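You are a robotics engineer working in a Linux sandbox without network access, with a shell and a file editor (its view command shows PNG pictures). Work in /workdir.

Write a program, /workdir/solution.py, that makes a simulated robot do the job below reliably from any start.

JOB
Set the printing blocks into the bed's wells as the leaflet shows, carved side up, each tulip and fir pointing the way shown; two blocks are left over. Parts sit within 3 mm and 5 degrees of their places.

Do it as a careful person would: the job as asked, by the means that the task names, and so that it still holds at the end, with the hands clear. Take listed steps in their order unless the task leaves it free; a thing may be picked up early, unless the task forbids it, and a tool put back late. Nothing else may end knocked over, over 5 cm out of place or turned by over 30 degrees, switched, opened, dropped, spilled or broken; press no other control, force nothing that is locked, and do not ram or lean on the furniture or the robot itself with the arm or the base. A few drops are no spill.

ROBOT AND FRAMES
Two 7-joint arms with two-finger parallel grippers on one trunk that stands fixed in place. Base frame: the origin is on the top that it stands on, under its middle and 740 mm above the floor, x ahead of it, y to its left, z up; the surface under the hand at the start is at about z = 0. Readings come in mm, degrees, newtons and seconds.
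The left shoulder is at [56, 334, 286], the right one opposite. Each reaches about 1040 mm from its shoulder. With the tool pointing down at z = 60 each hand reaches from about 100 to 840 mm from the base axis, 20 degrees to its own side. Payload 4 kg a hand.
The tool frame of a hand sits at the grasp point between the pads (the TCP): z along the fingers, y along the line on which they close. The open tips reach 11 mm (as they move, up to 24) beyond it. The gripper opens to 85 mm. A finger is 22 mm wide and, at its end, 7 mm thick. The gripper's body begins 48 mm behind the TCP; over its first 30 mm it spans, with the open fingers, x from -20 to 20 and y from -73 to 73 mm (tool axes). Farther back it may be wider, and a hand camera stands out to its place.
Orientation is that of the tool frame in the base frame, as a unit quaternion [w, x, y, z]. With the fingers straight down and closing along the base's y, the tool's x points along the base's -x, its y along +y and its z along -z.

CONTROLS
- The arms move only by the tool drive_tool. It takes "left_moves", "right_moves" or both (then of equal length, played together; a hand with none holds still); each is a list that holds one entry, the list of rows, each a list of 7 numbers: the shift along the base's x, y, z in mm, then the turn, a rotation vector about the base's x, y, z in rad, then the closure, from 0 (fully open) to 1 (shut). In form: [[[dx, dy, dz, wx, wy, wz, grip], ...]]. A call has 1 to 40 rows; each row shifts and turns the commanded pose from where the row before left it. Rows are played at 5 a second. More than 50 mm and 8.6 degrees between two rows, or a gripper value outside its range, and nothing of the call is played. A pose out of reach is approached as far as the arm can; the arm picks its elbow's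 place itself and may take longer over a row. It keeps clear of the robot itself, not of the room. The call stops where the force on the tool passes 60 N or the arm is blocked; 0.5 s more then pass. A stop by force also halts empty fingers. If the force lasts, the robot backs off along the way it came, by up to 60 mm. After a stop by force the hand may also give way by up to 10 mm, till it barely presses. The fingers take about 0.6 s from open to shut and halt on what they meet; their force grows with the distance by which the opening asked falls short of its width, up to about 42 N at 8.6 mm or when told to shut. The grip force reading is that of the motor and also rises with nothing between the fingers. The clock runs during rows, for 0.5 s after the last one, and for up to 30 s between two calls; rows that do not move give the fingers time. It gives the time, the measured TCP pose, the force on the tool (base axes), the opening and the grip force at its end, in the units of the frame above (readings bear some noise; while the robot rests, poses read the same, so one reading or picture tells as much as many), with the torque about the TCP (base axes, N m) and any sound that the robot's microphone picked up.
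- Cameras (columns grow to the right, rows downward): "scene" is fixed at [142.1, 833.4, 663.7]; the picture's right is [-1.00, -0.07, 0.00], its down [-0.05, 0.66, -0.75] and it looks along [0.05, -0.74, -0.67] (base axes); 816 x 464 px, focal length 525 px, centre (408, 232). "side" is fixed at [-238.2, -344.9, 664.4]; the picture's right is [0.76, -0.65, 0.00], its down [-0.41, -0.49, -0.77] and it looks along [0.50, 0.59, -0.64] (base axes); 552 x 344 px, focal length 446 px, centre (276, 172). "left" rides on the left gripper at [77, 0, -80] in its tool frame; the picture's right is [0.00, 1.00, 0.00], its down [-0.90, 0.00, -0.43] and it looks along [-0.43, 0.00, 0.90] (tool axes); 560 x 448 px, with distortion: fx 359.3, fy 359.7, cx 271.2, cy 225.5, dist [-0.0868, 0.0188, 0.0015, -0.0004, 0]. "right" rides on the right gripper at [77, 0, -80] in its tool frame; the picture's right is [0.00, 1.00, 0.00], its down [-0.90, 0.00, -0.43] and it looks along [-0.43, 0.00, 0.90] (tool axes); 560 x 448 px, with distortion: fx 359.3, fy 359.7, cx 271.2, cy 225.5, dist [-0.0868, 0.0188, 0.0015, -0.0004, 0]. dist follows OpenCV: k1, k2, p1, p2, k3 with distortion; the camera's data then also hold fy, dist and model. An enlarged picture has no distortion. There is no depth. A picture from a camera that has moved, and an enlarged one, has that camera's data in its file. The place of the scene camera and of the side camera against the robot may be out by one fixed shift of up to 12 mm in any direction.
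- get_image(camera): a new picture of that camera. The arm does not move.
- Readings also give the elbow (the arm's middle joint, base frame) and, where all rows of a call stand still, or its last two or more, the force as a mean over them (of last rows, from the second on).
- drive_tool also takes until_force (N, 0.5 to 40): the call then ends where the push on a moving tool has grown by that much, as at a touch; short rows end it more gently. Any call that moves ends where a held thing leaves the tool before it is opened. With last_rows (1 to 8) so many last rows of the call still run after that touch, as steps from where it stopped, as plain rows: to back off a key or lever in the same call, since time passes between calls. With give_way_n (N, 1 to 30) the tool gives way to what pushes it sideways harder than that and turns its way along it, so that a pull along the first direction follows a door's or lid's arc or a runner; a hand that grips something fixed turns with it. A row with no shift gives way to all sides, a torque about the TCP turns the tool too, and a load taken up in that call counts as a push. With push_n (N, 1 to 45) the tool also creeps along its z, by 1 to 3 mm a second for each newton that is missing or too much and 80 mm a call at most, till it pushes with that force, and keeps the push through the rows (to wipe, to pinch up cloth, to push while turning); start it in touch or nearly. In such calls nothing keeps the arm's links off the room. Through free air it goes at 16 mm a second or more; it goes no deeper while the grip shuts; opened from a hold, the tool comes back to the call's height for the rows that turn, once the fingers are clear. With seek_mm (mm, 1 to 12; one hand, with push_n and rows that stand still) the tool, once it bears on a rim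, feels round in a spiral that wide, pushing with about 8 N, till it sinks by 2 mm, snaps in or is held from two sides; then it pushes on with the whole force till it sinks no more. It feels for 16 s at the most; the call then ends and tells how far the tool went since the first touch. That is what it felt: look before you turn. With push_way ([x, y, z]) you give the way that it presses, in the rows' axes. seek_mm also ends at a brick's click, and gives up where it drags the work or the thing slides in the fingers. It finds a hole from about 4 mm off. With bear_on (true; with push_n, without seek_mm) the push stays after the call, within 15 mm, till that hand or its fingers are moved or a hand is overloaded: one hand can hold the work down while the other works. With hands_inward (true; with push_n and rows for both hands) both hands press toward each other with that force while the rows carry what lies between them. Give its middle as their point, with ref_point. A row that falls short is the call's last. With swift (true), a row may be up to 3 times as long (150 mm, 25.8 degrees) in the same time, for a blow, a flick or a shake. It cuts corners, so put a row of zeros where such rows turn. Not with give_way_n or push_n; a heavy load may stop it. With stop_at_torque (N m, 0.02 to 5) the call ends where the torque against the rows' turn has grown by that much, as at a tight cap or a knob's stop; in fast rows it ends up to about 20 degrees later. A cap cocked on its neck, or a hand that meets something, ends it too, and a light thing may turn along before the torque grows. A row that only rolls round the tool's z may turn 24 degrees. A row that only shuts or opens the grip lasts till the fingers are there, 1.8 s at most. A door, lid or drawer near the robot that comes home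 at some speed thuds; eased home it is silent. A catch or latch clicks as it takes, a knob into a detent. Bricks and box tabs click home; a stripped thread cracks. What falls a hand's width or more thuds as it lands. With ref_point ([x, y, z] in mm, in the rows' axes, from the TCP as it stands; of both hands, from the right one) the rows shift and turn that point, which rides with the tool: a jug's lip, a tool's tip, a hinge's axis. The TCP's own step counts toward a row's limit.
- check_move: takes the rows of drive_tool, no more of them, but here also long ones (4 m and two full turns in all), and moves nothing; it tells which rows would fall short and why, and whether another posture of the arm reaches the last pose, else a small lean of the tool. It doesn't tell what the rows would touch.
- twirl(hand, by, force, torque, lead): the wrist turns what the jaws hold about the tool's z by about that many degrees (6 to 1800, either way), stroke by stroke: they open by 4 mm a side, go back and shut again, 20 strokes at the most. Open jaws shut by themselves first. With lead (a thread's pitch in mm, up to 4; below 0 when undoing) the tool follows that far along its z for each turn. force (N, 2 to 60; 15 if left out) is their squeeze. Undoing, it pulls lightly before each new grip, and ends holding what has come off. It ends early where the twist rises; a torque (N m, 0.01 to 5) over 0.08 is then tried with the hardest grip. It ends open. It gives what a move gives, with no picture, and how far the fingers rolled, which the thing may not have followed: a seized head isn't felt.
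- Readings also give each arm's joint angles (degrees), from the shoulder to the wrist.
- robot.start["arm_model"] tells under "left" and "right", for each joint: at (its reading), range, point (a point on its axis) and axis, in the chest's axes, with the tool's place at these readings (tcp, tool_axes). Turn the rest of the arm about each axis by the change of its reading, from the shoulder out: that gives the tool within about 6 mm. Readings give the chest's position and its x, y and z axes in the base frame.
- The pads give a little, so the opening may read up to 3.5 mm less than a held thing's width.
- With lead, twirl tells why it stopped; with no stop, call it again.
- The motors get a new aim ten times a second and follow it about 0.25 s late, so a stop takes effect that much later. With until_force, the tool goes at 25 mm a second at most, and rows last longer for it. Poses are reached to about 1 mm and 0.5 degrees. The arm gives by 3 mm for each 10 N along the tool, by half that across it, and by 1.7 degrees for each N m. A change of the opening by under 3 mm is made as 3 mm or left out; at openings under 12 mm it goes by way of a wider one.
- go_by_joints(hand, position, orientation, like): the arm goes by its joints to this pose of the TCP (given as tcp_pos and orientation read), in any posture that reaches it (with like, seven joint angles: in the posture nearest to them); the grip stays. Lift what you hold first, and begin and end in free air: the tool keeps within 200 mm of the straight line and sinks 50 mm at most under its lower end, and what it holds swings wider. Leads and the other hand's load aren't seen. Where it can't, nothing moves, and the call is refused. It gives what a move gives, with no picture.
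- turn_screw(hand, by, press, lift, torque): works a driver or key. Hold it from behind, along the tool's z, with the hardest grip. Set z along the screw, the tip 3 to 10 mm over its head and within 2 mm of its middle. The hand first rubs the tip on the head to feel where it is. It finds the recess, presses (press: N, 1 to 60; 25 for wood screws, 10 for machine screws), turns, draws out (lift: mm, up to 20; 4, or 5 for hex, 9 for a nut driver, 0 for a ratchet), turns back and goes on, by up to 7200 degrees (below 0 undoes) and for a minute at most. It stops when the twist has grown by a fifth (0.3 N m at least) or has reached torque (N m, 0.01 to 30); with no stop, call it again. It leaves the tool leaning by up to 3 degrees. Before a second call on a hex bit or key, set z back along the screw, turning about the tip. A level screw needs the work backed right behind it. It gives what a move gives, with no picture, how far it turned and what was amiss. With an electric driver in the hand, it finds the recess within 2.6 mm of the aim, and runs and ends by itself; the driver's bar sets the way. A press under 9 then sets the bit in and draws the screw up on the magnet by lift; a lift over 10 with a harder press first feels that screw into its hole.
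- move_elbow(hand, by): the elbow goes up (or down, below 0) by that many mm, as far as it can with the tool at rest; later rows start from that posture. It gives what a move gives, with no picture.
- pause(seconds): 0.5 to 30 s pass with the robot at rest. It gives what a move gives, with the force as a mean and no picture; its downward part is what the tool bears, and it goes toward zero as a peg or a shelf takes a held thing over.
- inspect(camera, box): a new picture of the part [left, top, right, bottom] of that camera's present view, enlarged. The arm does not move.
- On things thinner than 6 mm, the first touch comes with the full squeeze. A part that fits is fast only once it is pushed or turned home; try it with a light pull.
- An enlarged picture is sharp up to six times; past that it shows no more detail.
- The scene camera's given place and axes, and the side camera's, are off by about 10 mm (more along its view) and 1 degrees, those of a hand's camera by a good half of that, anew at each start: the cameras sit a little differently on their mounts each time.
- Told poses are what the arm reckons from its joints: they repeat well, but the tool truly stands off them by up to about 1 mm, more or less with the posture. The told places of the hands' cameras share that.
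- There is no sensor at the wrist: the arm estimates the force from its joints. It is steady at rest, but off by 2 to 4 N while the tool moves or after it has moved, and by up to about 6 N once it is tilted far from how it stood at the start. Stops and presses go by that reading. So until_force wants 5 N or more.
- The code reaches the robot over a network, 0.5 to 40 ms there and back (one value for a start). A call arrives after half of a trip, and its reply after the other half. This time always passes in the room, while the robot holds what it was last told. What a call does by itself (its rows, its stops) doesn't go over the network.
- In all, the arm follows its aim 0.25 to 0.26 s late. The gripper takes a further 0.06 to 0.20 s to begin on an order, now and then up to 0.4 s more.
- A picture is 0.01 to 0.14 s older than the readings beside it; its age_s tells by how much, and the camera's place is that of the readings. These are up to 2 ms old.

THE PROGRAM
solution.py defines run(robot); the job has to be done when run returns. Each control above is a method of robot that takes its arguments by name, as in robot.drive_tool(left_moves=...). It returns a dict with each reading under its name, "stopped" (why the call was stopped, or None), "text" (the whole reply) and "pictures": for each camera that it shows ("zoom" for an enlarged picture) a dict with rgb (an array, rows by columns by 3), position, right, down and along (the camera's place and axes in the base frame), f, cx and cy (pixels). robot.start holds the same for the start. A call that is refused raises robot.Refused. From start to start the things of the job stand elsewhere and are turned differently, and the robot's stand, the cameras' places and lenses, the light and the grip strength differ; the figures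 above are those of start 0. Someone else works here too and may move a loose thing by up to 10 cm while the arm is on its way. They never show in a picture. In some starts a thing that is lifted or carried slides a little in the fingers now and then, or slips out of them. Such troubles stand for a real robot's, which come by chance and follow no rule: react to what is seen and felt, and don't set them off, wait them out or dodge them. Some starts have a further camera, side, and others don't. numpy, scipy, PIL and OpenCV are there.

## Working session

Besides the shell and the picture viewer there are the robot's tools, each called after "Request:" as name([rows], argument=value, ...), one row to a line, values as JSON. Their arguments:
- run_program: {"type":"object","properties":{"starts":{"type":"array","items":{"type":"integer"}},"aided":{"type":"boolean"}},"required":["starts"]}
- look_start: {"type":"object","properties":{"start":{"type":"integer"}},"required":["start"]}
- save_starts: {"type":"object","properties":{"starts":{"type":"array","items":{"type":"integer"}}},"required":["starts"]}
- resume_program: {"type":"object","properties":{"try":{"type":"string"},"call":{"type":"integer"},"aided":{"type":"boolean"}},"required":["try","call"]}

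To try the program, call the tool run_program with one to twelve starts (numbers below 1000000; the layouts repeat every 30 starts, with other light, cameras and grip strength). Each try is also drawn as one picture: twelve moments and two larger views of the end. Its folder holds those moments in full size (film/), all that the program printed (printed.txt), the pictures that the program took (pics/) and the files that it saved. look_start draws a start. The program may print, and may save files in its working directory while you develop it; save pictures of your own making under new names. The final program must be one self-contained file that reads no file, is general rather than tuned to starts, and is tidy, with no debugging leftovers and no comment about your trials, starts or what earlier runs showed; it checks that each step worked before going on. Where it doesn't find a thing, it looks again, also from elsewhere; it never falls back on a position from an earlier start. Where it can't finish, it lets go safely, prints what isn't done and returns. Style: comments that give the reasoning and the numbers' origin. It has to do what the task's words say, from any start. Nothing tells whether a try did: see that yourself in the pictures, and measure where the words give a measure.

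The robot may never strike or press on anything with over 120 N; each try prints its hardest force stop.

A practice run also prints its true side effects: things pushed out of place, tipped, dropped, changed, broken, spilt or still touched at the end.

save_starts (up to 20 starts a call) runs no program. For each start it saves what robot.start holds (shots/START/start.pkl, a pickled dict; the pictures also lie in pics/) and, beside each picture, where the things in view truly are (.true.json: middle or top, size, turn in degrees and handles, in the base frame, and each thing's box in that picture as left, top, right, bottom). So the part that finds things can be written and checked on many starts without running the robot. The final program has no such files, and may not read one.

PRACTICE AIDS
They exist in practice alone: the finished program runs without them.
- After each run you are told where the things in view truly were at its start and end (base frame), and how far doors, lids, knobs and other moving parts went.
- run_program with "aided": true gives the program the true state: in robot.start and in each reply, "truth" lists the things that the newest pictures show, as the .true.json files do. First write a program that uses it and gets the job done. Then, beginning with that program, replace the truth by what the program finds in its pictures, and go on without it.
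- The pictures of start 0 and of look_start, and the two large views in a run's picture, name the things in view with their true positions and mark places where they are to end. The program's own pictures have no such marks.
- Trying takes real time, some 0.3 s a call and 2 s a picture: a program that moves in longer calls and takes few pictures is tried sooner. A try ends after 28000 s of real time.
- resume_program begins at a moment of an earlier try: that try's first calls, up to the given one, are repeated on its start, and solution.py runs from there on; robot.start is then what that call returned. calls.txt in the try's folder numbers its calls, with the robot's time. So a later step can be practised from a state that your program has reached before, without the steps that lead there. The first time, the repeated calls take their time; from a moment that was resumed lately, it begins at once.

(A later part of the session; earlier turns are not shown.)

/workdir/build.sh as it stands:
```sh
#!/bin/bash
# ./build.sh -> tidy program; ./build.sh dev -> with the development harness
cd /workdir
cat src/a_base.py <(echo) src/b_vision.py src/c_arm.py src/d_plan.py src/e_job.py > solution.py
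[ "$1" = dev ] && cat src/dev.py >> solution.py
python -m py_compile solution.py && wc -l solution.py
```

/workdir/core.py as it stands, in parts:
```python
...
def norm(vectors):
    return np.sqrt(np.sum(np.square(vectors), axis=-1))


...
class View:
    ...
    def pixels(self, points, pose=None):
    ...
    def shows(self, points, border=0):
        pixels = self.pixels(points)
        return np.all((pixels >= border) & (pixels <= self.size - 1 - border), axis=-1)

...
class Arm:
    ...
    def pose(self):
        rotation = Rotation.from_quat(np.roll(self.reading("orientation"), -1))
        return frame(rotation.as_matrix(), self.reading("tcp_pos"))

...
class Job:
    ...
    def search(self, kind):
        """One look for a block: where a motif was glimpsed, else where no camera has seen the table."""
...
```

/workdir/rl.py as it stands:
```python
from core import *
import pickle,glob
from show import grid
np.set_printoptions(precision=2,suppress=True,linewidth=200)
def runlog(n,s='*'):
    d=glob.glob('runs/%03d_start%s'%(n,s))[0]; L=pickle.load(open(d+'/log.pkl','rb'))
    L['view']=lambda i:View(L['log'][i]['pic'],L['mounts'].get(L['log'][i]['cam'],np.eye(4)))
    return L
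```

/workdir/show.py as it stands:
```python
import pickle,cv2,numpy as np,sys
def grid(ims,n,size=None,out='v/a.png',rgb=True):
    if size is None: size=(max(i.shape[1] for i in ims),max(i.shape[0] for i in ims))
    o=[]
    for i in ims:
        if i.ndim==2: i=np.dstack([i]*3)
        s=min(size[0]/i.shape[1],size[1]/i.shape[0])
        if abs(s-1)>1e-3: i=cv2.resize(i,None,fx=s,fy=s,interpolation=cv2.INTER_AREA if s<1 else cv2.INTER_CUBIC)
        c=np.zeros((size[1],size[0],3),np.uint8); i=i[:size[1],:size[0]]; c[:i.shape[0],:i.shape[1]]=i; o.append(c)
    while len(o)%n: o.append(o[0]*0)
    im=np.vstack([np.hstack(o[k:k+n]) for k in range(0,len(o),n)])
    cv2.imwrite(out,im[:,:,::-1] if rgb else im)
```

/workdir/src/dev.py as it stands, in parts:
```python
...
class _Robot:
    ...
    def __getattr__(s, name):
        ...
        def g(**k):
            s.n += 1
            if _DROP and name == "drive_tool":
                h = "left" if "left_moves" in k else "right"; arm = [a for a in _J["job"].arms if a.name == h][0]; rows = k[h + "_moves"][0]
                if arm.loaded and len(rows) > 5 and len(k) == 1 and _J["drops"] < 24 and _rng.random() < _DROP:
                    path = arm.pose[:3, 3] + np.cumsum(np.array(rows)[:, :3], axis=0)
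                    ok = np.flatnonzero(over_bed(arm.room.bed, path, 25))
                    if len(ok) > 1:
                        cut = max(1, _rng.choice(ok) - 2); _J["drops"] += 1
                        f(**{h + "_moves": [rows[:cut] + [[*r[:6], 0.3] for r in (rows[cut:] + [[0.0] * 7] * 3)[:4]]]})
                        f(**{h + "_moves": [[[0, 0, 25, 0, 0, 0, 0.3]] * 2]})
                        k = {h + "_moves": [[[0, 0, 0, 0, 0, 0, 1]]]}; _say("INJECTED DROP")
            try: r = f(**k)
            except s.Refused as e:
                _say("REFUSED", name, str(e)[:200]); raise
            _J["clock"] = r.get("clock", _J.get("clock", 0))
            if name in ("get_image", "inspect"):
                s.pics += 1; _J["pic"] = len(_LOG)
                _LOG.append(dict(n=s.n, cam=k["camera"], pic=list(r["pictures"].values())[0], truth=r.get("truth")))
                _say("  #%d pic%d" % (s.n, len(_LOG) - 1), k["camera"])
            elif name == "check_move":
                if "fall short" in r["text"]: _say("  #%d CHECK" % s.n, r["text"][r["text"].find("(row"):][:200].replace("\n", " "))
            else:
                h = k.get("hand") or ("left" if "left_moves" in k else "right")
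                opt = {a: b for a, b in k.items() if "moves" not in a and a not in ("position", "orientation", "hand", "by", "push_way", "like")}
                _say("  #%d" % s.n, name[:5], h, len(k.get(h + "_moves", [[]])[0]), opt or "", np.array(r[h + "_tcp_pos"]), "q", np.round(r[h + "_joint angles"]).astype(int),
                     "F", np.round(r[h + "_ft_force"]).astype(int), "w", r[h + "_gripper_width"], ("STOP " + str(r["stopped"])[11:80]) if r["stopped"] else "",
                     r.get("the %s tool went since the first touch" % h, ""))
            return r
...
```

```bash
cd /workdir && cat > t8.py <<'E'
from rl import *
import re
for s in (3,5,8,19):
    L=runlog(11,s); txt=open('runs/011_start%d/dev.txt'%s).read().split('\n')
    prev=[]
    for i,l in enumerate(txt):
        if 'INJECTED' in l or 'held thing left' in l:
            p=[int(re.search(r'pic(\d+)',m).group(1)) for m in txt[i:i+40] if re.search(r' pic(\d+)',m)]
            q=[int(re.search(r'pic(\d+)',m).group(1)) for m in txt[:i] if re.search(r' pic(\d+)',m)]
            a=L['log'][q[-1]]['truth']; b=L['log'][p[0]]['truth']
            new=[t for t in b if 'block' in t['name'] and not any(t['name']==u['name'] and np.linalg.norm(np.subtract(t['centre'],u['centre']))<3 for u in a)]
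            print(s,l[:7],'N' if 'held' in l else ' ',p[0],[(t['name'][0],t['centre'],t['tilt']) for t in new])
E
python t8.py | cut -c1-200
```

```text
3   49.2    11 [('t', [555.0, 297.0, 13.0], 0)]
3   67.6    13 [('t', [559.0, 295.0, 13.0], 0), ('t', [505.0, 333.0, 22.0], 139), ('l', [514.0, 382.0, 13.0], 0)]
3  121.4    19 [('t', [450.0, 212.0, 33.0], 0), ('l', [514.0, 382.0, 13.0], 0), ('l', [565.0, 428.0, 13.0], 0)]
3  197.6    30 [('t', [558.0, 325.0, 13.0], 0)]
3  256.4    38 []
3  272.0    40 [('t', [486.0, 326.0, 42.0], 43), ('t', [504.0, 348.0, 19.0], 90)]
5   62.8    14 [('r', [322.0, -106.0, 13.0], 0)]
5   79.8    16 [('r', [397.0, -132.0, 13.0], 0)]
5   99.9    18 [('r', [398.0, -118.0, 13.0], 0), ('l', [297.0, 302.0, 13.0], 0)]
5  118.3    20 [('r', [375.0, 18.0, 29.0], 16)]
5  154.3    23 [('r', [361.0, -29.0, 33.0], 180)]
5  232.6    29 []
5  299.4    35 []
5  318.1    37 []
5  383.1    46 []
5  421.6    50 []
5  531.0    62 []
5  568.2    68 []
5  604.0    73 []
5  625.0    75 []
5  668.4    80 []
5  691.6    82 []
5  871.4    152 []
5  983.5    160 []
8   54.9    11 [('r', [511.0, -370.0, 13.0], 0), ('t', [529.0, -419.0, 13.0], 0)]
8   85.1    15 [('t', [348.0, -37.0, 13.0], 0)]
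8  118.5    20 [('r', [504.0, -247.0, 33.0], 0), ('l', [209.0, -71.0, 13.0], 0)]
8  175.9    27 [('r', [339.0, -150.0, 33.0], 0)]
8  231.6    35 [('f', [463.0, -345.0, 33.0], 0)]
8  296.8    44 [('r', [209.0, -307.0, 13.0], 0)]
8  367.2    54 [('t', [513.0, -341.0, 19.0], 90), ('r', [512.0, -377.0, 13.0], 0)]
8  617.2    122 [('f', [558.0, -318.0, 13.0], 0), ('l', [259.0, -122.0, 13.0], 0)]
8  643.1    125 [('f', [464.0, -293.0, 33.0], 0), ('l', [259.0, -122.0, 13.0], 0)]
8  685.0    130 [('r', [508.0, -433.0, 19.0], 90)]
8  756.5    143 [('f', [498.0, -320.0, 39.0], 82)]
19   49.1    11 [('r', [509.0, -392.0, 13.0], 0), ('t', [535.0, -325.0, 13.0], 180)]
19   97.8    17 [('t', [384.0, -145.0, 36.0], 88)]
19  435.6    64 []
19  526.5    76 []
19  567.8    81 []
19  614.2    87 []
19  673.5  N 95 []
19  754.5    104 []
19  954.1    171 []
19  972.5    173 []
19  992.8    175 []
19 1034.1    179 [('t', [506.0, -342.0, 19.0], 90), ('r', [631.0, -279.0, 13.0], 0), ('t', [387.0, -131.0, 31.0], 90), ('f', [363.0, -234.0, 25.0], 0), ('f', [403.0, -195.0, 25.0], 0), ('r', [323.0, -
19 1068.7    184 []
```

```bash
cd /workdir && cat > t8.py <<'E'
from rl import *
out=[]
for s in (3,5,8,19):
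    L=runlog(11,s)
    cases={}
    for i,e in enumerate(L['log']):
        if e['cam'] not in ('left','right') or not e['truth']: continue
        v=L['view'](i)
        if v.size[0]!=560 or v.focal[0]>450: continue
        for t in e['truth']:
            if 'block' in t['name'] and t['tilt']>4:
                c=np.array(t['centre'])
                if v.shows(c[None],30)[0] and norm(c-v.pose[:3,3])<400:
                    key=[k for k in cases if k[0]==t['name'][0] and norm(np.array(k[1])-c)<2.5 and abs(k[2]-t['tilt'])<4]
                    cases.setdefault(key[0] if key else (t['name'][0],tuple(t['centre']),t['tilt'],t['yaw']),[]).append(i)
    for k,v in cases.items(): print(s,k,v); out.append((s,k,v))
pickle.dump(out,open('cases.pkl','wb'))
ims=[]
for s,k,v in out:
    L=runlog(11,s)
    for i in v[:2]:
        w=L['view'](i); p=w.pixels(np.array(k[1])[None])[0].astype(int)
        im=cv2.copyMakeBorder(w.rgb,80,80,80,80,cv2.BORDER_CONSTANT)[p[1]:p[1]+160,p[0]:p[0]+160].copy()
        cv2.putText(im,'%d/%d t%d'%(s,i,k[2]),(2,12),0,0.4,(255,255,0)); ims.append(im)
grid(ims,8,(170,170))
E
python t8.py | cut -c1-200
```

```text
3 ('t', (505.0, 333.0, 22.0), 139, 133.0) [13, 14, 15, 16, 17, 19, 20, 21, 22, 24, 25, 26, 27, 28, 29]
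3 ('t', (504.0, 333.0, 23.0), 133, 132.0) [30, 31, 32, 33, 34, 35]
3 ('t', (501.0, 346.0, 19.0), 90, 137.0) [36, 37, 38, 39]
3 ('t', (486.0, 326.0, 42.0), 43, 45.0) [40, 41, 42, 113, 141, 144, 183, 186, 219]
3 ('t', (504.0, 348.0, 19.0), 90, 137.0) [40, 41, 42, 52, 113, 141, 144, 183, 186, 219]
5 ('r', (375.0, 18.0, 29.0), 16, 0.0) [20, 21, 22]
5 ('r', (361.0, -29.0, 33.0), 180, 39.0) [23, 27, 28]
8 ('t', (513.0, -341.0, 19.0), 90, -163.0) [54, 55, 57, 58, 60, 61, 62, 121, 122, 123, 125, 126, 127, 128, 129, 130, 131, 132, 133, 134, 135, 138, 139, 142]
8 ('r', (508.0, -433.0, 19.0), 90, -133.0) [130, 131, 132, 133, 134, 135, 138, 139, 143, 144, 145, 146, 147, 162, 163, 164, 172, 175, 176]
8 ('t', (512.0, -344.0, 19.0), 90, -161.0) [143, 144, 145, 146, 147, 150, 162, 164, 169, 172, 175, 176, 181]
8 ('f', (498.0, -320.0, 39.0), 82, -165.0) [143, 144, 145, 146, 147, 150, 162, 164, 169, 172, 175, 176, 181]
19 ('t', (535.0, -325.0, 13.0), 180, -2.0) [12, 14, 15, 51]
19 ('t', (384.0, -145.0, 36.0), 88, 129.0) [17, 18, 19, 20, 21, 27, 28]
19 ('t', (390.0, -146.0, 39.0), 90, 130.0) [23, 24, 25]
19 ('t', (387.0, -150.0, 38.0), 89, 129.0) [26, 29, 30, 31]
19 ('t', (389.0, -139.0, 38.0), 90, 133.0) [32, 35]
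19 ('t', (387.0, -135.0, 35.0), 89, 130.0) [33, 34, 36, 37]
19 ('t', (384.0, -133.0, 31.0), 90, 135.0) [38, 39, 40, 41, 42, 43]
19 ('t', (387.0, -130.0, 31.0), 90, 136.0) [44, 45, 46, 47, 48, 49, 50, 51, 52, 55, 56, 58, 59, 60, 61]
19 ('t', (506.0, -342.0, 19.0), 90, -79.0) [179, 180, 181, 182, 183]
19 ('t', (541.0, -322.0, 13.0), 180, 2.0) [179, 180, 181, 182, 183]
```

View /workdir/v/a.png

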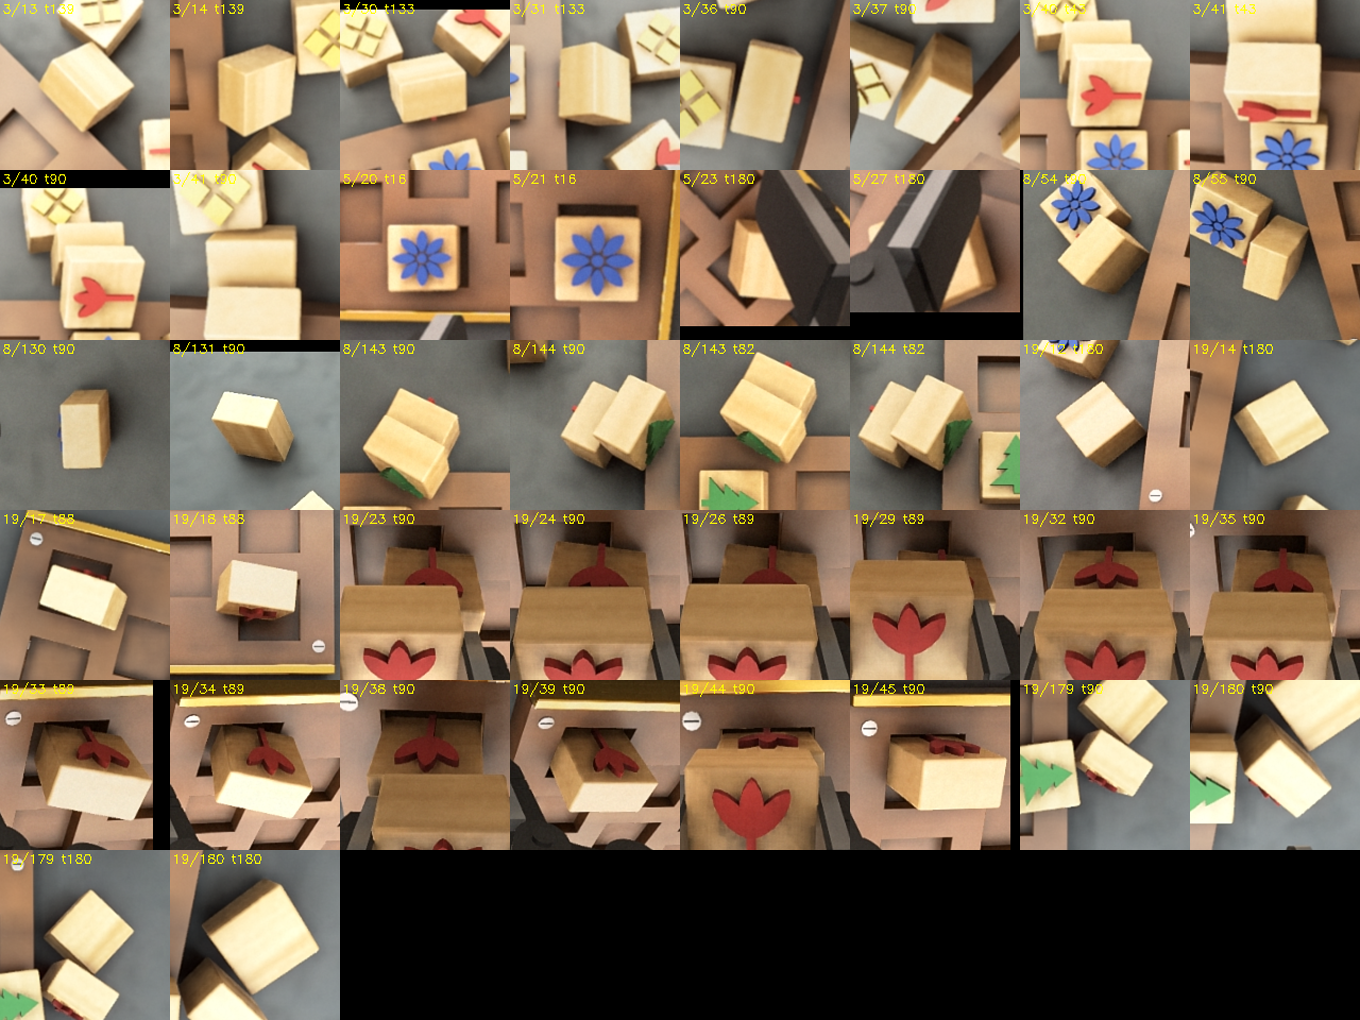

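```bash
cd /workdir && cat > t9.py <<'E'
from rl import *
import sys
ims=[]
for n,s,idx in ((11,3,(13,40)),(11,5,(20,26)),(11,8,(54,143)),(11,19,(17,179)),(10,1,(30,)),(10,7,(30,)),(10,10,(30,)),(10,28,(30,)),(10,12,(30,)),(10,2,(30,)),(10,16,(30,)),(10,27,(30,))):
    L=runlog(n,s)
    for i in idx:
        v=L['view'](i); red,blue,bright=v.tones
        # yellowness against redness
        ratio=-blue/np.maximum(red,0.02)
        m=(blue<-0.1)&(red>-0.02)&(red+blue<-0.03-0.0*red)
        a=np.clip(128-400*(red+blue),0,255).astype(np.uint8)
        ims+= [v.rgb,cv2.applyColorMap(a,cv2.COLORMAP_JET)[:,:,::-1]]
grid(ims,8,(230,184))
E
python t9.py
```

```text
(no output)
```

View /workdir/v/a.png

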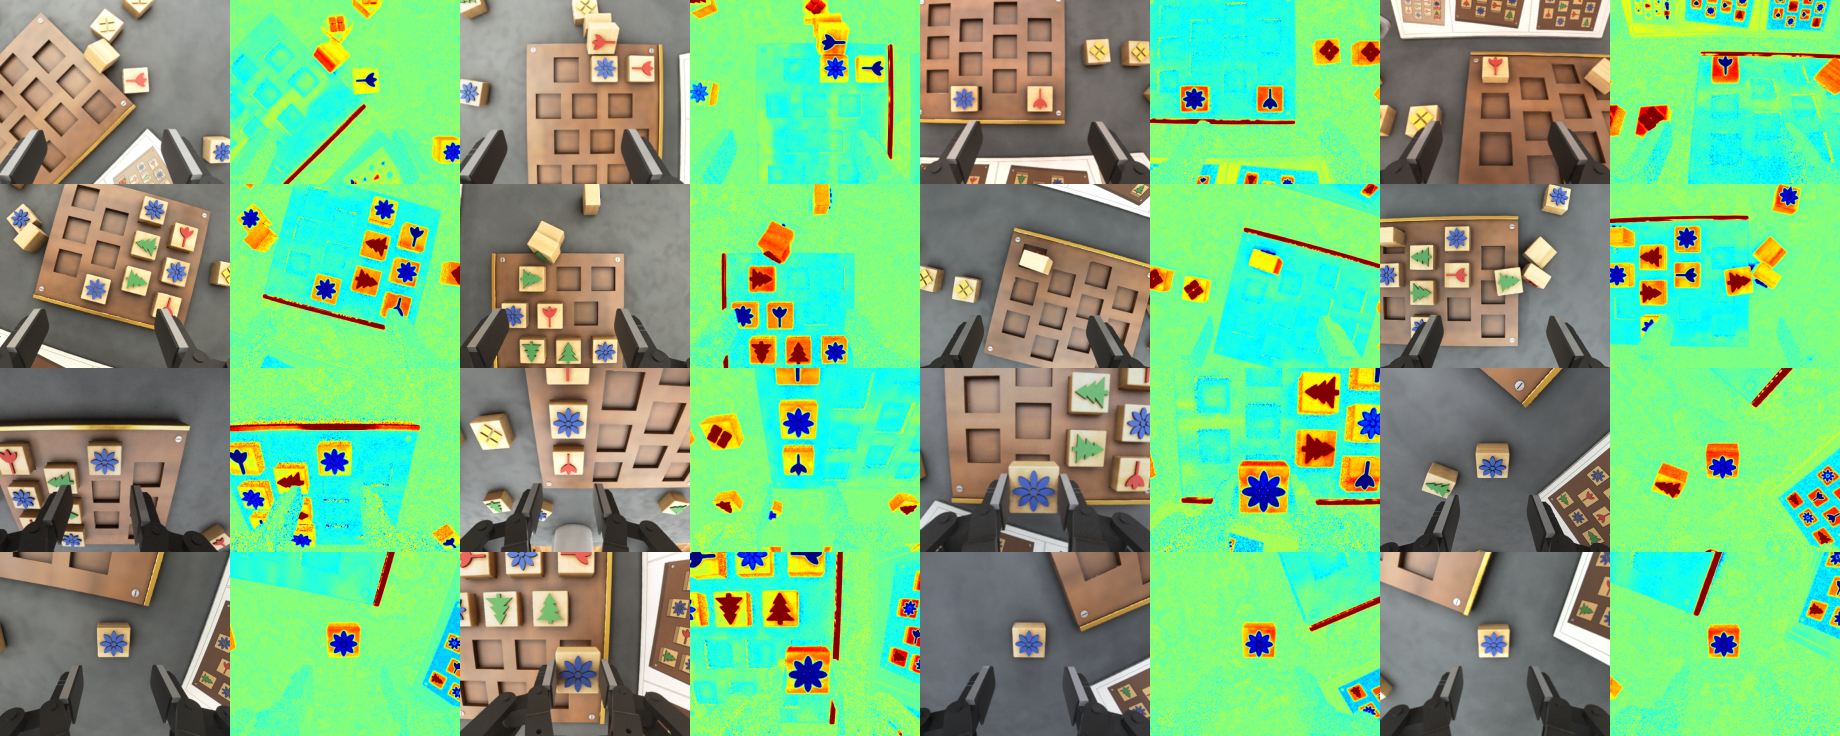

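```bash
cd /workdir && grep -nE "STOP" runs/011_start5/dev.txt | grep -v "as much as was" | cut -c1-230; grep -nE "F \[ *-?[0-9]+ +-?[0-9]+ +-?[0-9]{2}\]" runs/011_start5/dev.txt | grep -v "'until_force': 20" | cut -c1-200 | head; grep -n -B7 "take TROUBLE the right arm found no way" runs/011_start5/dev.txt | cut -c1-220 | head -40
```

```text
389: 511.8   #315 drive left 3 {'push_n': 10, 'seek_mm': 4} [344.8  79.2  62.9] q [ 32  32 -13 118  15  31 -56] F [3 2 2] w 38.4 STOP row 3 (left hand): it sank and bears again, or is held from two sides [-3.5, 1.0, -5.5]
434: 566.8   #351 drive left 3 {'push_n': 10, 'seek_mm': 4} [346.5  79.1  52.5] q [ 37  35  -9 116  15  33 -59] F [1 0 2] w 38.1 STOP row 3 (left hand): it sank and bears again, or is held from two sides [-0.7, 2.7, -9.8]
872:1057.7   #685 drive left 3 {'until_force': 20} [349.6 -35.8  68.5] q [ 35  42 -26 100  26  45 -75] F [0 2 4] w 38.1 STOP row 3 (left hand): the force on the tool passed its limit at 68 N (th 
382: 502.3   #310 drive left 3  [350.4  79.6  72.7] q [ 29  32 -15 117  14  32 -54] F [ 2  7 25] w 38.4  
386: 506.3   #313 drive left 12 {'push_n': 12} [348.3  78.1  68.5] q [ 31  32 -14 117  14  32 -55] F [ 3  2 12] w 38.4  
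871:1056.0   #684 drive left 3  [347.8 -35.8  79.6] q [ 34  41 -28 100  26  46 -75] F [-5 10 37] w 38.1  
875:1060.7   #687 drive left 12 {'push_n': 12} [351.  -36.7  68.5] q [ 35  42 -26 100  26  44 -75] F [ 0  0 10] w 38.1  
775- 925.6 plan_for well 7 tulip cost 31 right from (171.6 401.9 0.0 y8.1 t0.0) to (319.2 21.7 12.0 y-89.9 t0.0) st [ 79. 660.  35.  19. -15.  -0.] open 56
776- 931.2   #609 move_ right 0  [388.1 -97.4  95.3] q [ -7  51 -12 105 -44  63 151] F [1 0 1] w 85.2  
777- 931.2   #610 CHECK (row 16: the arm would meet the robot's body; short by 14.0 mm and 1.0 degrees; no clear posture reaches the last pose from here; it does with the tool turned by [18.0, 23.0, 5.0] degrees about th
778- 931.2   #611 CHECK (row 16: the arm would meet the robot's body; short by 14.0 mm and 1.0 degrees; no clear posture reaches the last pose from here; it does with the tool turned by [18.0, 23.0, 5.0] degrees about th
779- 931.2   #612 CHECK (row 17: the arm would meet the robot's body; short by 11.0 mm and 0.0 degrees; no clear posture reaches the last pose from here; it does with the tool turned by [18.0, 23.0, 5.0] degrees about th
780- 931.2   #613 CHECK (row 18: the arm would meet the robot's body; short by 13.0 mm and 0.0 degrees; no clear posture reaches the last pose from here; it does with the tool turned by [18.0, 23.0, 5.0] degrees about th
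781- 931.2 travel TROUBLE the right arm found no way
782: 931.2 take TROUBLE the right arm found no way
783- 931.2 plan_for well 7 tulip cost 52 right from (171.6 401.9 0.0 y8.1 t0.0) to (319.2 21.7 12.0 y-89.9 t0.0) st [ 78. 610.  36.  20. -25.  -0.] open 56
784- 931.2   #614 CHECK (row 15: the arm would meet the robot's body; short by 14.0 mm and 1.0 degrees; no clear posture reaches the last pose from here; it does with the tool turned by [-2.0, 13.0, 6.0] degrees about th
785- 931.2   #615 CHECK (row 15: the arm would meet the robot's body; short by 14.0 mm and 1.0 degrees; no clear posture reaches the last pose from here; it does with the tool turned by [-2.0, 13.0, 6.0] degrees about th
786- 931.2   #616 CHECK (row 17: the arm would meet the robot's body; short by 12.0 mm and 0.0 degrees; no clear posture reaches the last pose from here; it does with the tool turned by [-2.0, 13.0, 6.0] degrees about th
787- 931.2   #617 CHECK (row 17: the arm would meet the robot's body; short by 13.0 mm and 1.0 degrees; no clear posture reaches the last pose from here; it does with the tool turned by [-2.0, 13.0, 6.0] degrees about th
788- 931.2 travel TROUBLE the right arm found no way
789: 931.2 take TROUBLE the right arm found no way
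790- 931.2 plan_for well 7 tulip cost 52 right from (171.6 401.9 0.0 y8.1 t0.0) to (319.2 21.7 12.0 y-89.9 t0.0) st [ 76. 564.  36.  22. -35.  -0.] open 56
791- 931.2   #618 CHECK (row 14: the arm would meet the robot's body; short by 11.0 mm and 1.0 degrees; no clear posture reaches the last pose from here; it does with the tool turned by [-2.0, 12.0, 9.0] degrees about th
792- 931.2   #619 CHECK (row 14: the arm would meet the robot's body; short by 11.0 mm and 1.0 degrees; no clear posture reaches the last pose from here; it does with the tool turned by [-2.0, 12.0, 9.0] degrees about th
793- 931.2   #620 CHECK (row 16: the arm would meet the robot's body; short by 12.0 mm and 0.0 degrees; no clear posture reaches the last pose from here; it does with the tool turned by [-2.0, 12.0, 9.0] degrees about th
794- 931.2   #621 CHECK (row 16: the arm would meet the robot's body; short by 11.0 mm and 0.0 degrees; no clear posture reaches the last pose from here; it does with the tool turned by [-2.0, 12.0, 9.0] degrees about th
795- 931.2 travel TROUBLE the right arm found no way
796: 931.2 take TROUBLE the right arm found no way
797- 931.2 plan_for well 7 tulip cost 57 right from (171.6 401.9 0.0 y8.1 t0.0) to (210.0 270.0 0.0 y-30.0 t0.0) st [ 80. 697.  29.  18.  -8.  -0.] open 56
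798- 940.4   #623 drive left 19  [-656.4  607.6  148.7] q [-158   66    3   25   -2   76   -2] F [1 1 1] w 84.8  
799- 940.4   #624 CHECK (row 16: the arm would meet the robot's body; short by 5.0 mm and 0.0 degrees; no clear posture reaches the last pose from here; it does with the tool turned by [9.0, 12.0, 1.0] degrees about the 
800- 940.4   #625 CHECK (row 16: the arm would meet the robot's body; short by 5.0 mm and 0.0 degrees; no clear posture reaches the last pose from here; it does with the tool turned by [9.0, 12.0, 1.0] degrees about the 
801- 940.4   #626 CHECK (row 21: the arm would meet the robot's body; short by 11.0 mm and 1.0 degrees; no clear posture reaches the last pose from here; it does with the tool turned by [9.0, 12.0, 1.0] degrees about the
802- 940.4   #627 CHECK (row 18: the arm would meet the robot's body; short by 10.0 mm and 1.0 degrees; no clear posture reaches the last pose from here; it does with the tool turned by [9.0, 12.0, 1.0] degrees about the
803- 940.4 travel TROUBLE the right arm found no way
804: 940.4 take TROUBLE the right arm found no way
```

```bash
cd /workdir && cat fake.py fa.sh
```

```text
# kinematic stand-in for the robot, with perception taken from the truth
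import sys,time,pickle,numpy as np,cv2
import core
from core import *
from lay import load,things
np.set_printoptions(precision=0,suppress=True,linewidth=220)
beds=pickle.load(open('beds.pkl','rb')); beds[12]=level(392,246,0,-45)
PAT=[('tulip', 0), ('rosette', 0), ('tulip', 180), ('fir', 90), ('fir', 270), ('rosette', 0), ('rosette', 0), ('tulip', 270), ('tulip', 90), ('fir', 180), ('rosette', 0), ('fir', 0)]
class Refused(Exception): pass
class Fake:
    Refused=Refused
    def __init__(s,i,verbose=False):
        s.start=load(i); s.verbose=verbose; s.clock=0; s.calls=0; s.checks=0
        T=things(i%30); L=[t for t in T if t['name']=='leaflet'][0]
        s.leaflet=level(*L['centre'][:2],0,L['yaw']+90)@level(-96,0); s.bed=beds[i%30]
        s.blocks=[]
        for b in T:
            if 'block' in b['name'] and not any(norm(o.pose[:2,3]-b['centre'][:2])<20 for o in s.blocks): s.blocks.append(Block(b['name'].split()[0],level(*b['centre'][:2],0,b['yaw']+90),[]))
        s.room=Room(); s.room.bed=s.bed; s.room.leaflet=s.leaflet; s.room.margin=0
        s.r={k:v for k,v in s.start.items() if k!='pictures'}
        s.arm={n:Arm(s,n,s.r,s.room) for n in('left','right')}; s.arm['left'].other=s.arm['right']; s.arm['right'].other=s.arm['left']
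        s.q={n:np.array(s.r[n+'_joint angles'],float) for n in s.arm}; s.held={n:None for n in s.arm}
        s.worst={'room':999,'arms':999,'swivel':0}; s.notes=[]
        for n in s.arm: s.update(n)
    def update(s,n):
        T,pts,_=s.arm[n].kinematics(s.q[n])
        s.r[n+'_tcp_pos']=T[:3,3].tolist(); s.r[n+'_orientation']=np.roll(Rotation.from_matrix(T[:3,:3]).as_quat(),1).tolist()
        s.r[n+'_joint angles']=s.q[n].tolist(); s.r[n+'_elbow']=pts[3].tolist()
        if s.held[n]: s.held[n][0].pose=T@s.held[n][1]
    def ik(s,n,q,pose,its=3):
        for _ in range(its):
            T,p,a=s.arm[n].kinematics(q); J=np.vstack([np.cross(a,T[:3,3]-p).T/1000,a.T])
            e=np.r_[(pose[:3,3]-T[:3,3])/1000,cv2.Rodrigues(pose[:3,:3]@T[:3,:3].T)[0][:,0]]
            q=q+np.degrees(J.T@np.linalg.solve(J@J.T+1e-5*np.eye(6),e))
        return q
    def fault(s,n,q,pose):
        a=s.arm[n]; T,p,_=a.kinematics(q); R=a.model['range']
        if norm(T[:3,3]-pose[:3,3])>2: return 'reach'
        if (q<R[:,0]).any() or (q>R[:,1]).any(): return 'joint %s'%q
        B=a.balls(T[None],[p[3]])
        if (from_rods(B,MAST+a.other.column)-RADII).min()<-SQUEEZE/2-3: return 'trunk'
        if (from_rods(B[:,:len(HAND)],a.column)-HAND[:,3]).min()<-SQUEEZE/2-3: return 'own'
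        if from_balls(B,a.other.present_balls())[0]<0: return 'other arm'
    def play(s,n,rows,commit):
        a=s.arm[n]; pose=a.pose; q=s.q[n]
        assert 1<=len(rows)<=40
        for k,row in enumerate(rows):
            if commit and (norm(np.array(row[:3]))>50 or norm(np.array(row[3:6]))>np.radians(8.6)): raise Refused('row too long')
            steps=max(1,int(norm(np.array(row[:3]))/30),int(norm(np.array(row[3:6]))/0.1))
            for _ in range(steps):
                pose=frame(Rotation.from_rotvec(np.array(row[3:6])/steps).as_matrix()@pose[:3,:3],pose[:3,3]+np.array(row[:3])/steps)
                q=s.ik(n,q,pose); f=s.fault(n,q,pose)
                if f: return 'row %d %s'%(k,f)
                if commit: s.q[n]=q; s.update(n); s.watch(n)
    def watch(s,n):
        a=s.arm[n]; B=a.present_balls(); g,ab=s.room.gaps(B)
        s.worst['room']=min(s.worst['room'],g.min()); s.worst['arms']=min(s.worst['arms'],from_balls(B,a.other.present_balls())[0]); s.worst['swivel']=max(s.worst['swivel'],a.swivel())
    def say(s,*a):
        if s.verbose: print('%5.0f'%s.clock,*a)
    def reply(s,stopped=None): s.calls+=1; return dict(s.r,stopped=stopped,text='',clock=s.clock)
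    def check_move(s,**k):
        (key,(rows,)),=k.items(); f=s.play(key.split('_')[0],rows,False); s.checks+=1
        if f: s.say('  CHECK',key,f)
        return {'text':'fall short' if f else 'ok'}
    def drive_tool(s,**k):
        key=[x for x in k if x.endswith('_moves')][0]; n=key.split('_')[0]; rows=k[key][0]; a=s.arm[n]
        if 'until_force' in k and s.held[n]: rows=rows+[[0,0,3,0,0,0,1]]
        f=s.play(n,rows,True); s.clock+=0.2*len(rows)+0.6
        if f: s.notes.append('blocked '+f)
        g=rows[-1][6]
        if g<1 and s.held[n]: P=s.held[n][0].pose; s.held[n][0].pose=level(*P[:2,3],12*over_bed(s.bed,P[:3,3]),yaw_of(P))
        if g<1: s.held[n]=None; s.r[n+'_gripper_width']=85*(1-g)
        elif not s.held[n]:
            b=min(s.blocks,key=lambda b:norm(carry(b.pose,(0,0,12))-carry(a.pose,(0,0,16))))
            ok=norm(carry(b.pose,(0,0,12))-carry(a.pose,(0,0,16)))<20
            s.held[n]=(b,inverse(a.pose)@b.pose) if ok else None; s.r[n+'_gripper_width']=38 if ok else 0
        if len(rows)>4: s.say('  drive',n,len(rows),a.states_of(a.pose[None])[0],'q',s.q[n],'sw %.0f'%a.swivel(),f or '')
        return s.reply(f)
    def move_elbow(s,hand,by):
        a=s.arm[hand]; pose=a.pose; z0=s.r[hand+'_elbow'][2]; s.clock+=2
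        for _ in range(200):
            if a.swivel()<12 or s.r[hand+'_elbow'][2]-z0>by: break
            T,p,ax=a.kinematics(s.q[hand]); J=np.vstack([np.cross(ax,T[:3,3]-p).T/1000,ax.T]); nv=np.linalg.svd(J)[2][-1]
            q=max((s.ik(hand,s.q[hand]+d*nv,pose,2) for d in(-2,2)),key=lambda q:a.kinematics(q)[1][3,2])
            if s.fault(hand,q,pose): break
            s.q[hand]=q; s.update(hand); s.watch(hand)
        s.say('  elbow',hand,s.q[hand],'sw %.0f'%a.swivel()); return s.reply()
    def go_by_joints(s,hand,position,orientation,like):
        q=s.ik(hand,np.array(like),s.arm[hand].pose,30); s.clock+=abs(q-s.q[hand]).max()/20; s.q[hand]=q; s.update(hand); s.notes.append('joints'); s.say('  joints',hand,q); return s.reply()
    def get_image(s,camera):
        p=dict(s.start['pictures'][camera])
        if camera in s.arm:
            c=s.arm[camera].pose@s.arm[camera].eye; p.update(position=c[:3,3],right=c[:3,0],down=c[:3,1],along=c[:3,2])
        return {'pictures':{camera:p,'zoom':p}}
    def inspect(s,camera,box): return s.get_image(camera)
def stub(F,rng):
    off=level(*rng.normal(size=2)*10,0,rng.normal()*1.5); loff=level(*rng.normal(size=2)*15,0,rng.normal()*2)
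    core.find_bed=lambda *a:F.bed@off
    core.with_brass_ahead=lambda v,b:b
    core.find_wells=lambda v,b:F.bed
    core.fit_bed=lambda v,b,*a:(F.bed,np.eye(4),999)
    core.find_leaflet=lambda v,b:F.leaflet@(loff if len(v)<6 else np.eye(4))
    core.read_panel=lambda *a:PAT
    def visible(job,view,p):
        px=view.pixels(p); a=job.arms[0]; eye=view.pose[:3,3]
        fixed=eye[2]>640
        ok=view.shows(p,15)&a.in_sight(eye,p)
        return ok if fixed else ok&((px[...,1]<0.7*view.size[1])|(abs(px[...,0]-271)<60))
    def motifs_in(job,view):
        for b in F.blocks:
            p=carry(b.pose,(0,0,26))
            if visible(job,view,p) and not any(norm(job.seat(w)[:3,3]-b.pose[:3,3])<8 for w in job.filled): yield b.kind,b,p
    Job.motifs_in=motifs_in
    Job.identify=lambda job,view,kind,b:level(*b.pose[:2,3],0 if b.pose[2,3]<6 else 12,yaw_of(b.pose))
    def sample(view,image,points):
        ok=view.shows(points)
        if image=='table':
            ok=ok&~over_bed(F.bed,points)&(carry(inverse(F.bed),points)[...,0]>-420)
            for b in F.blocks: ok=ok&(norm(points[...,:2]-b.pose[:2,3])>24)
        else: ok=ok&over_bed(F.bed,points)
        return ok*1.0
    View.sample=sample; View.masks={'table':'table','brown':'brown'}
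    Job.measure_held=lambda job,arm,view,kind,hold:hold
    Job.sits_in=lambda job,view,well,bed:any(norm(job.seat(well)[:3,3]-b.pose[:3,3])<5 for b in F.blocks)
def trial(i,verbose=False,seed=0):
    F=Fake(i,verbose); stub(F,np.random.default_rng(i+100*seed)); t=time.time(); said=[]
    core.print=lambda m:(said.append(m),F.say(m))
    tr=Arm.travel; fails=[0]
    def travel(a,goal,*x,**k):
        F.say('travel',a.name,a.states_of(a.pose[None])[0],'->',a.states_of(goal[None])[0],k.get('yielding',''))
        try: return tr(a,goal,*x,**k)
        except Trouble as e: fails[0]+=1; F.say('  TROUBLE',e); raise
    Arm.travel=travel
    try: run(F)
    finally: Arm.travel=tr
    print(i,'OK ' if said[-1].startswith('All') else 'BAD','sim %.0f cpu %.0f calls %d checks %d noway %d'%(F.clock,time.time()-t,F.calls,F.checks,fails[0]),{k:round(v) for k,v in F.worst.items()},F.notes[:4],[m[:60] for m in said[:-1][:2]],len(said)-1,flush=True)
    return F
if __name__=='__main__':
    v='-v' in sys.argv; ids=[int(a) for a in sys.argv[1:] if a!='-v']
    for i in ids or range(30): trial(i,v)
#!/bin/bash
./build.sh && cp solution.py core.py
timeout 570 python fake.py $(seq 0 2 29) > f1.txt 2>&1 & timeout 570 python fake.py $(seq 1 2 29) > f2.txt 2>&1; wait; cat f1.txt f2.txt | sort -n | cut -c1-260
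```

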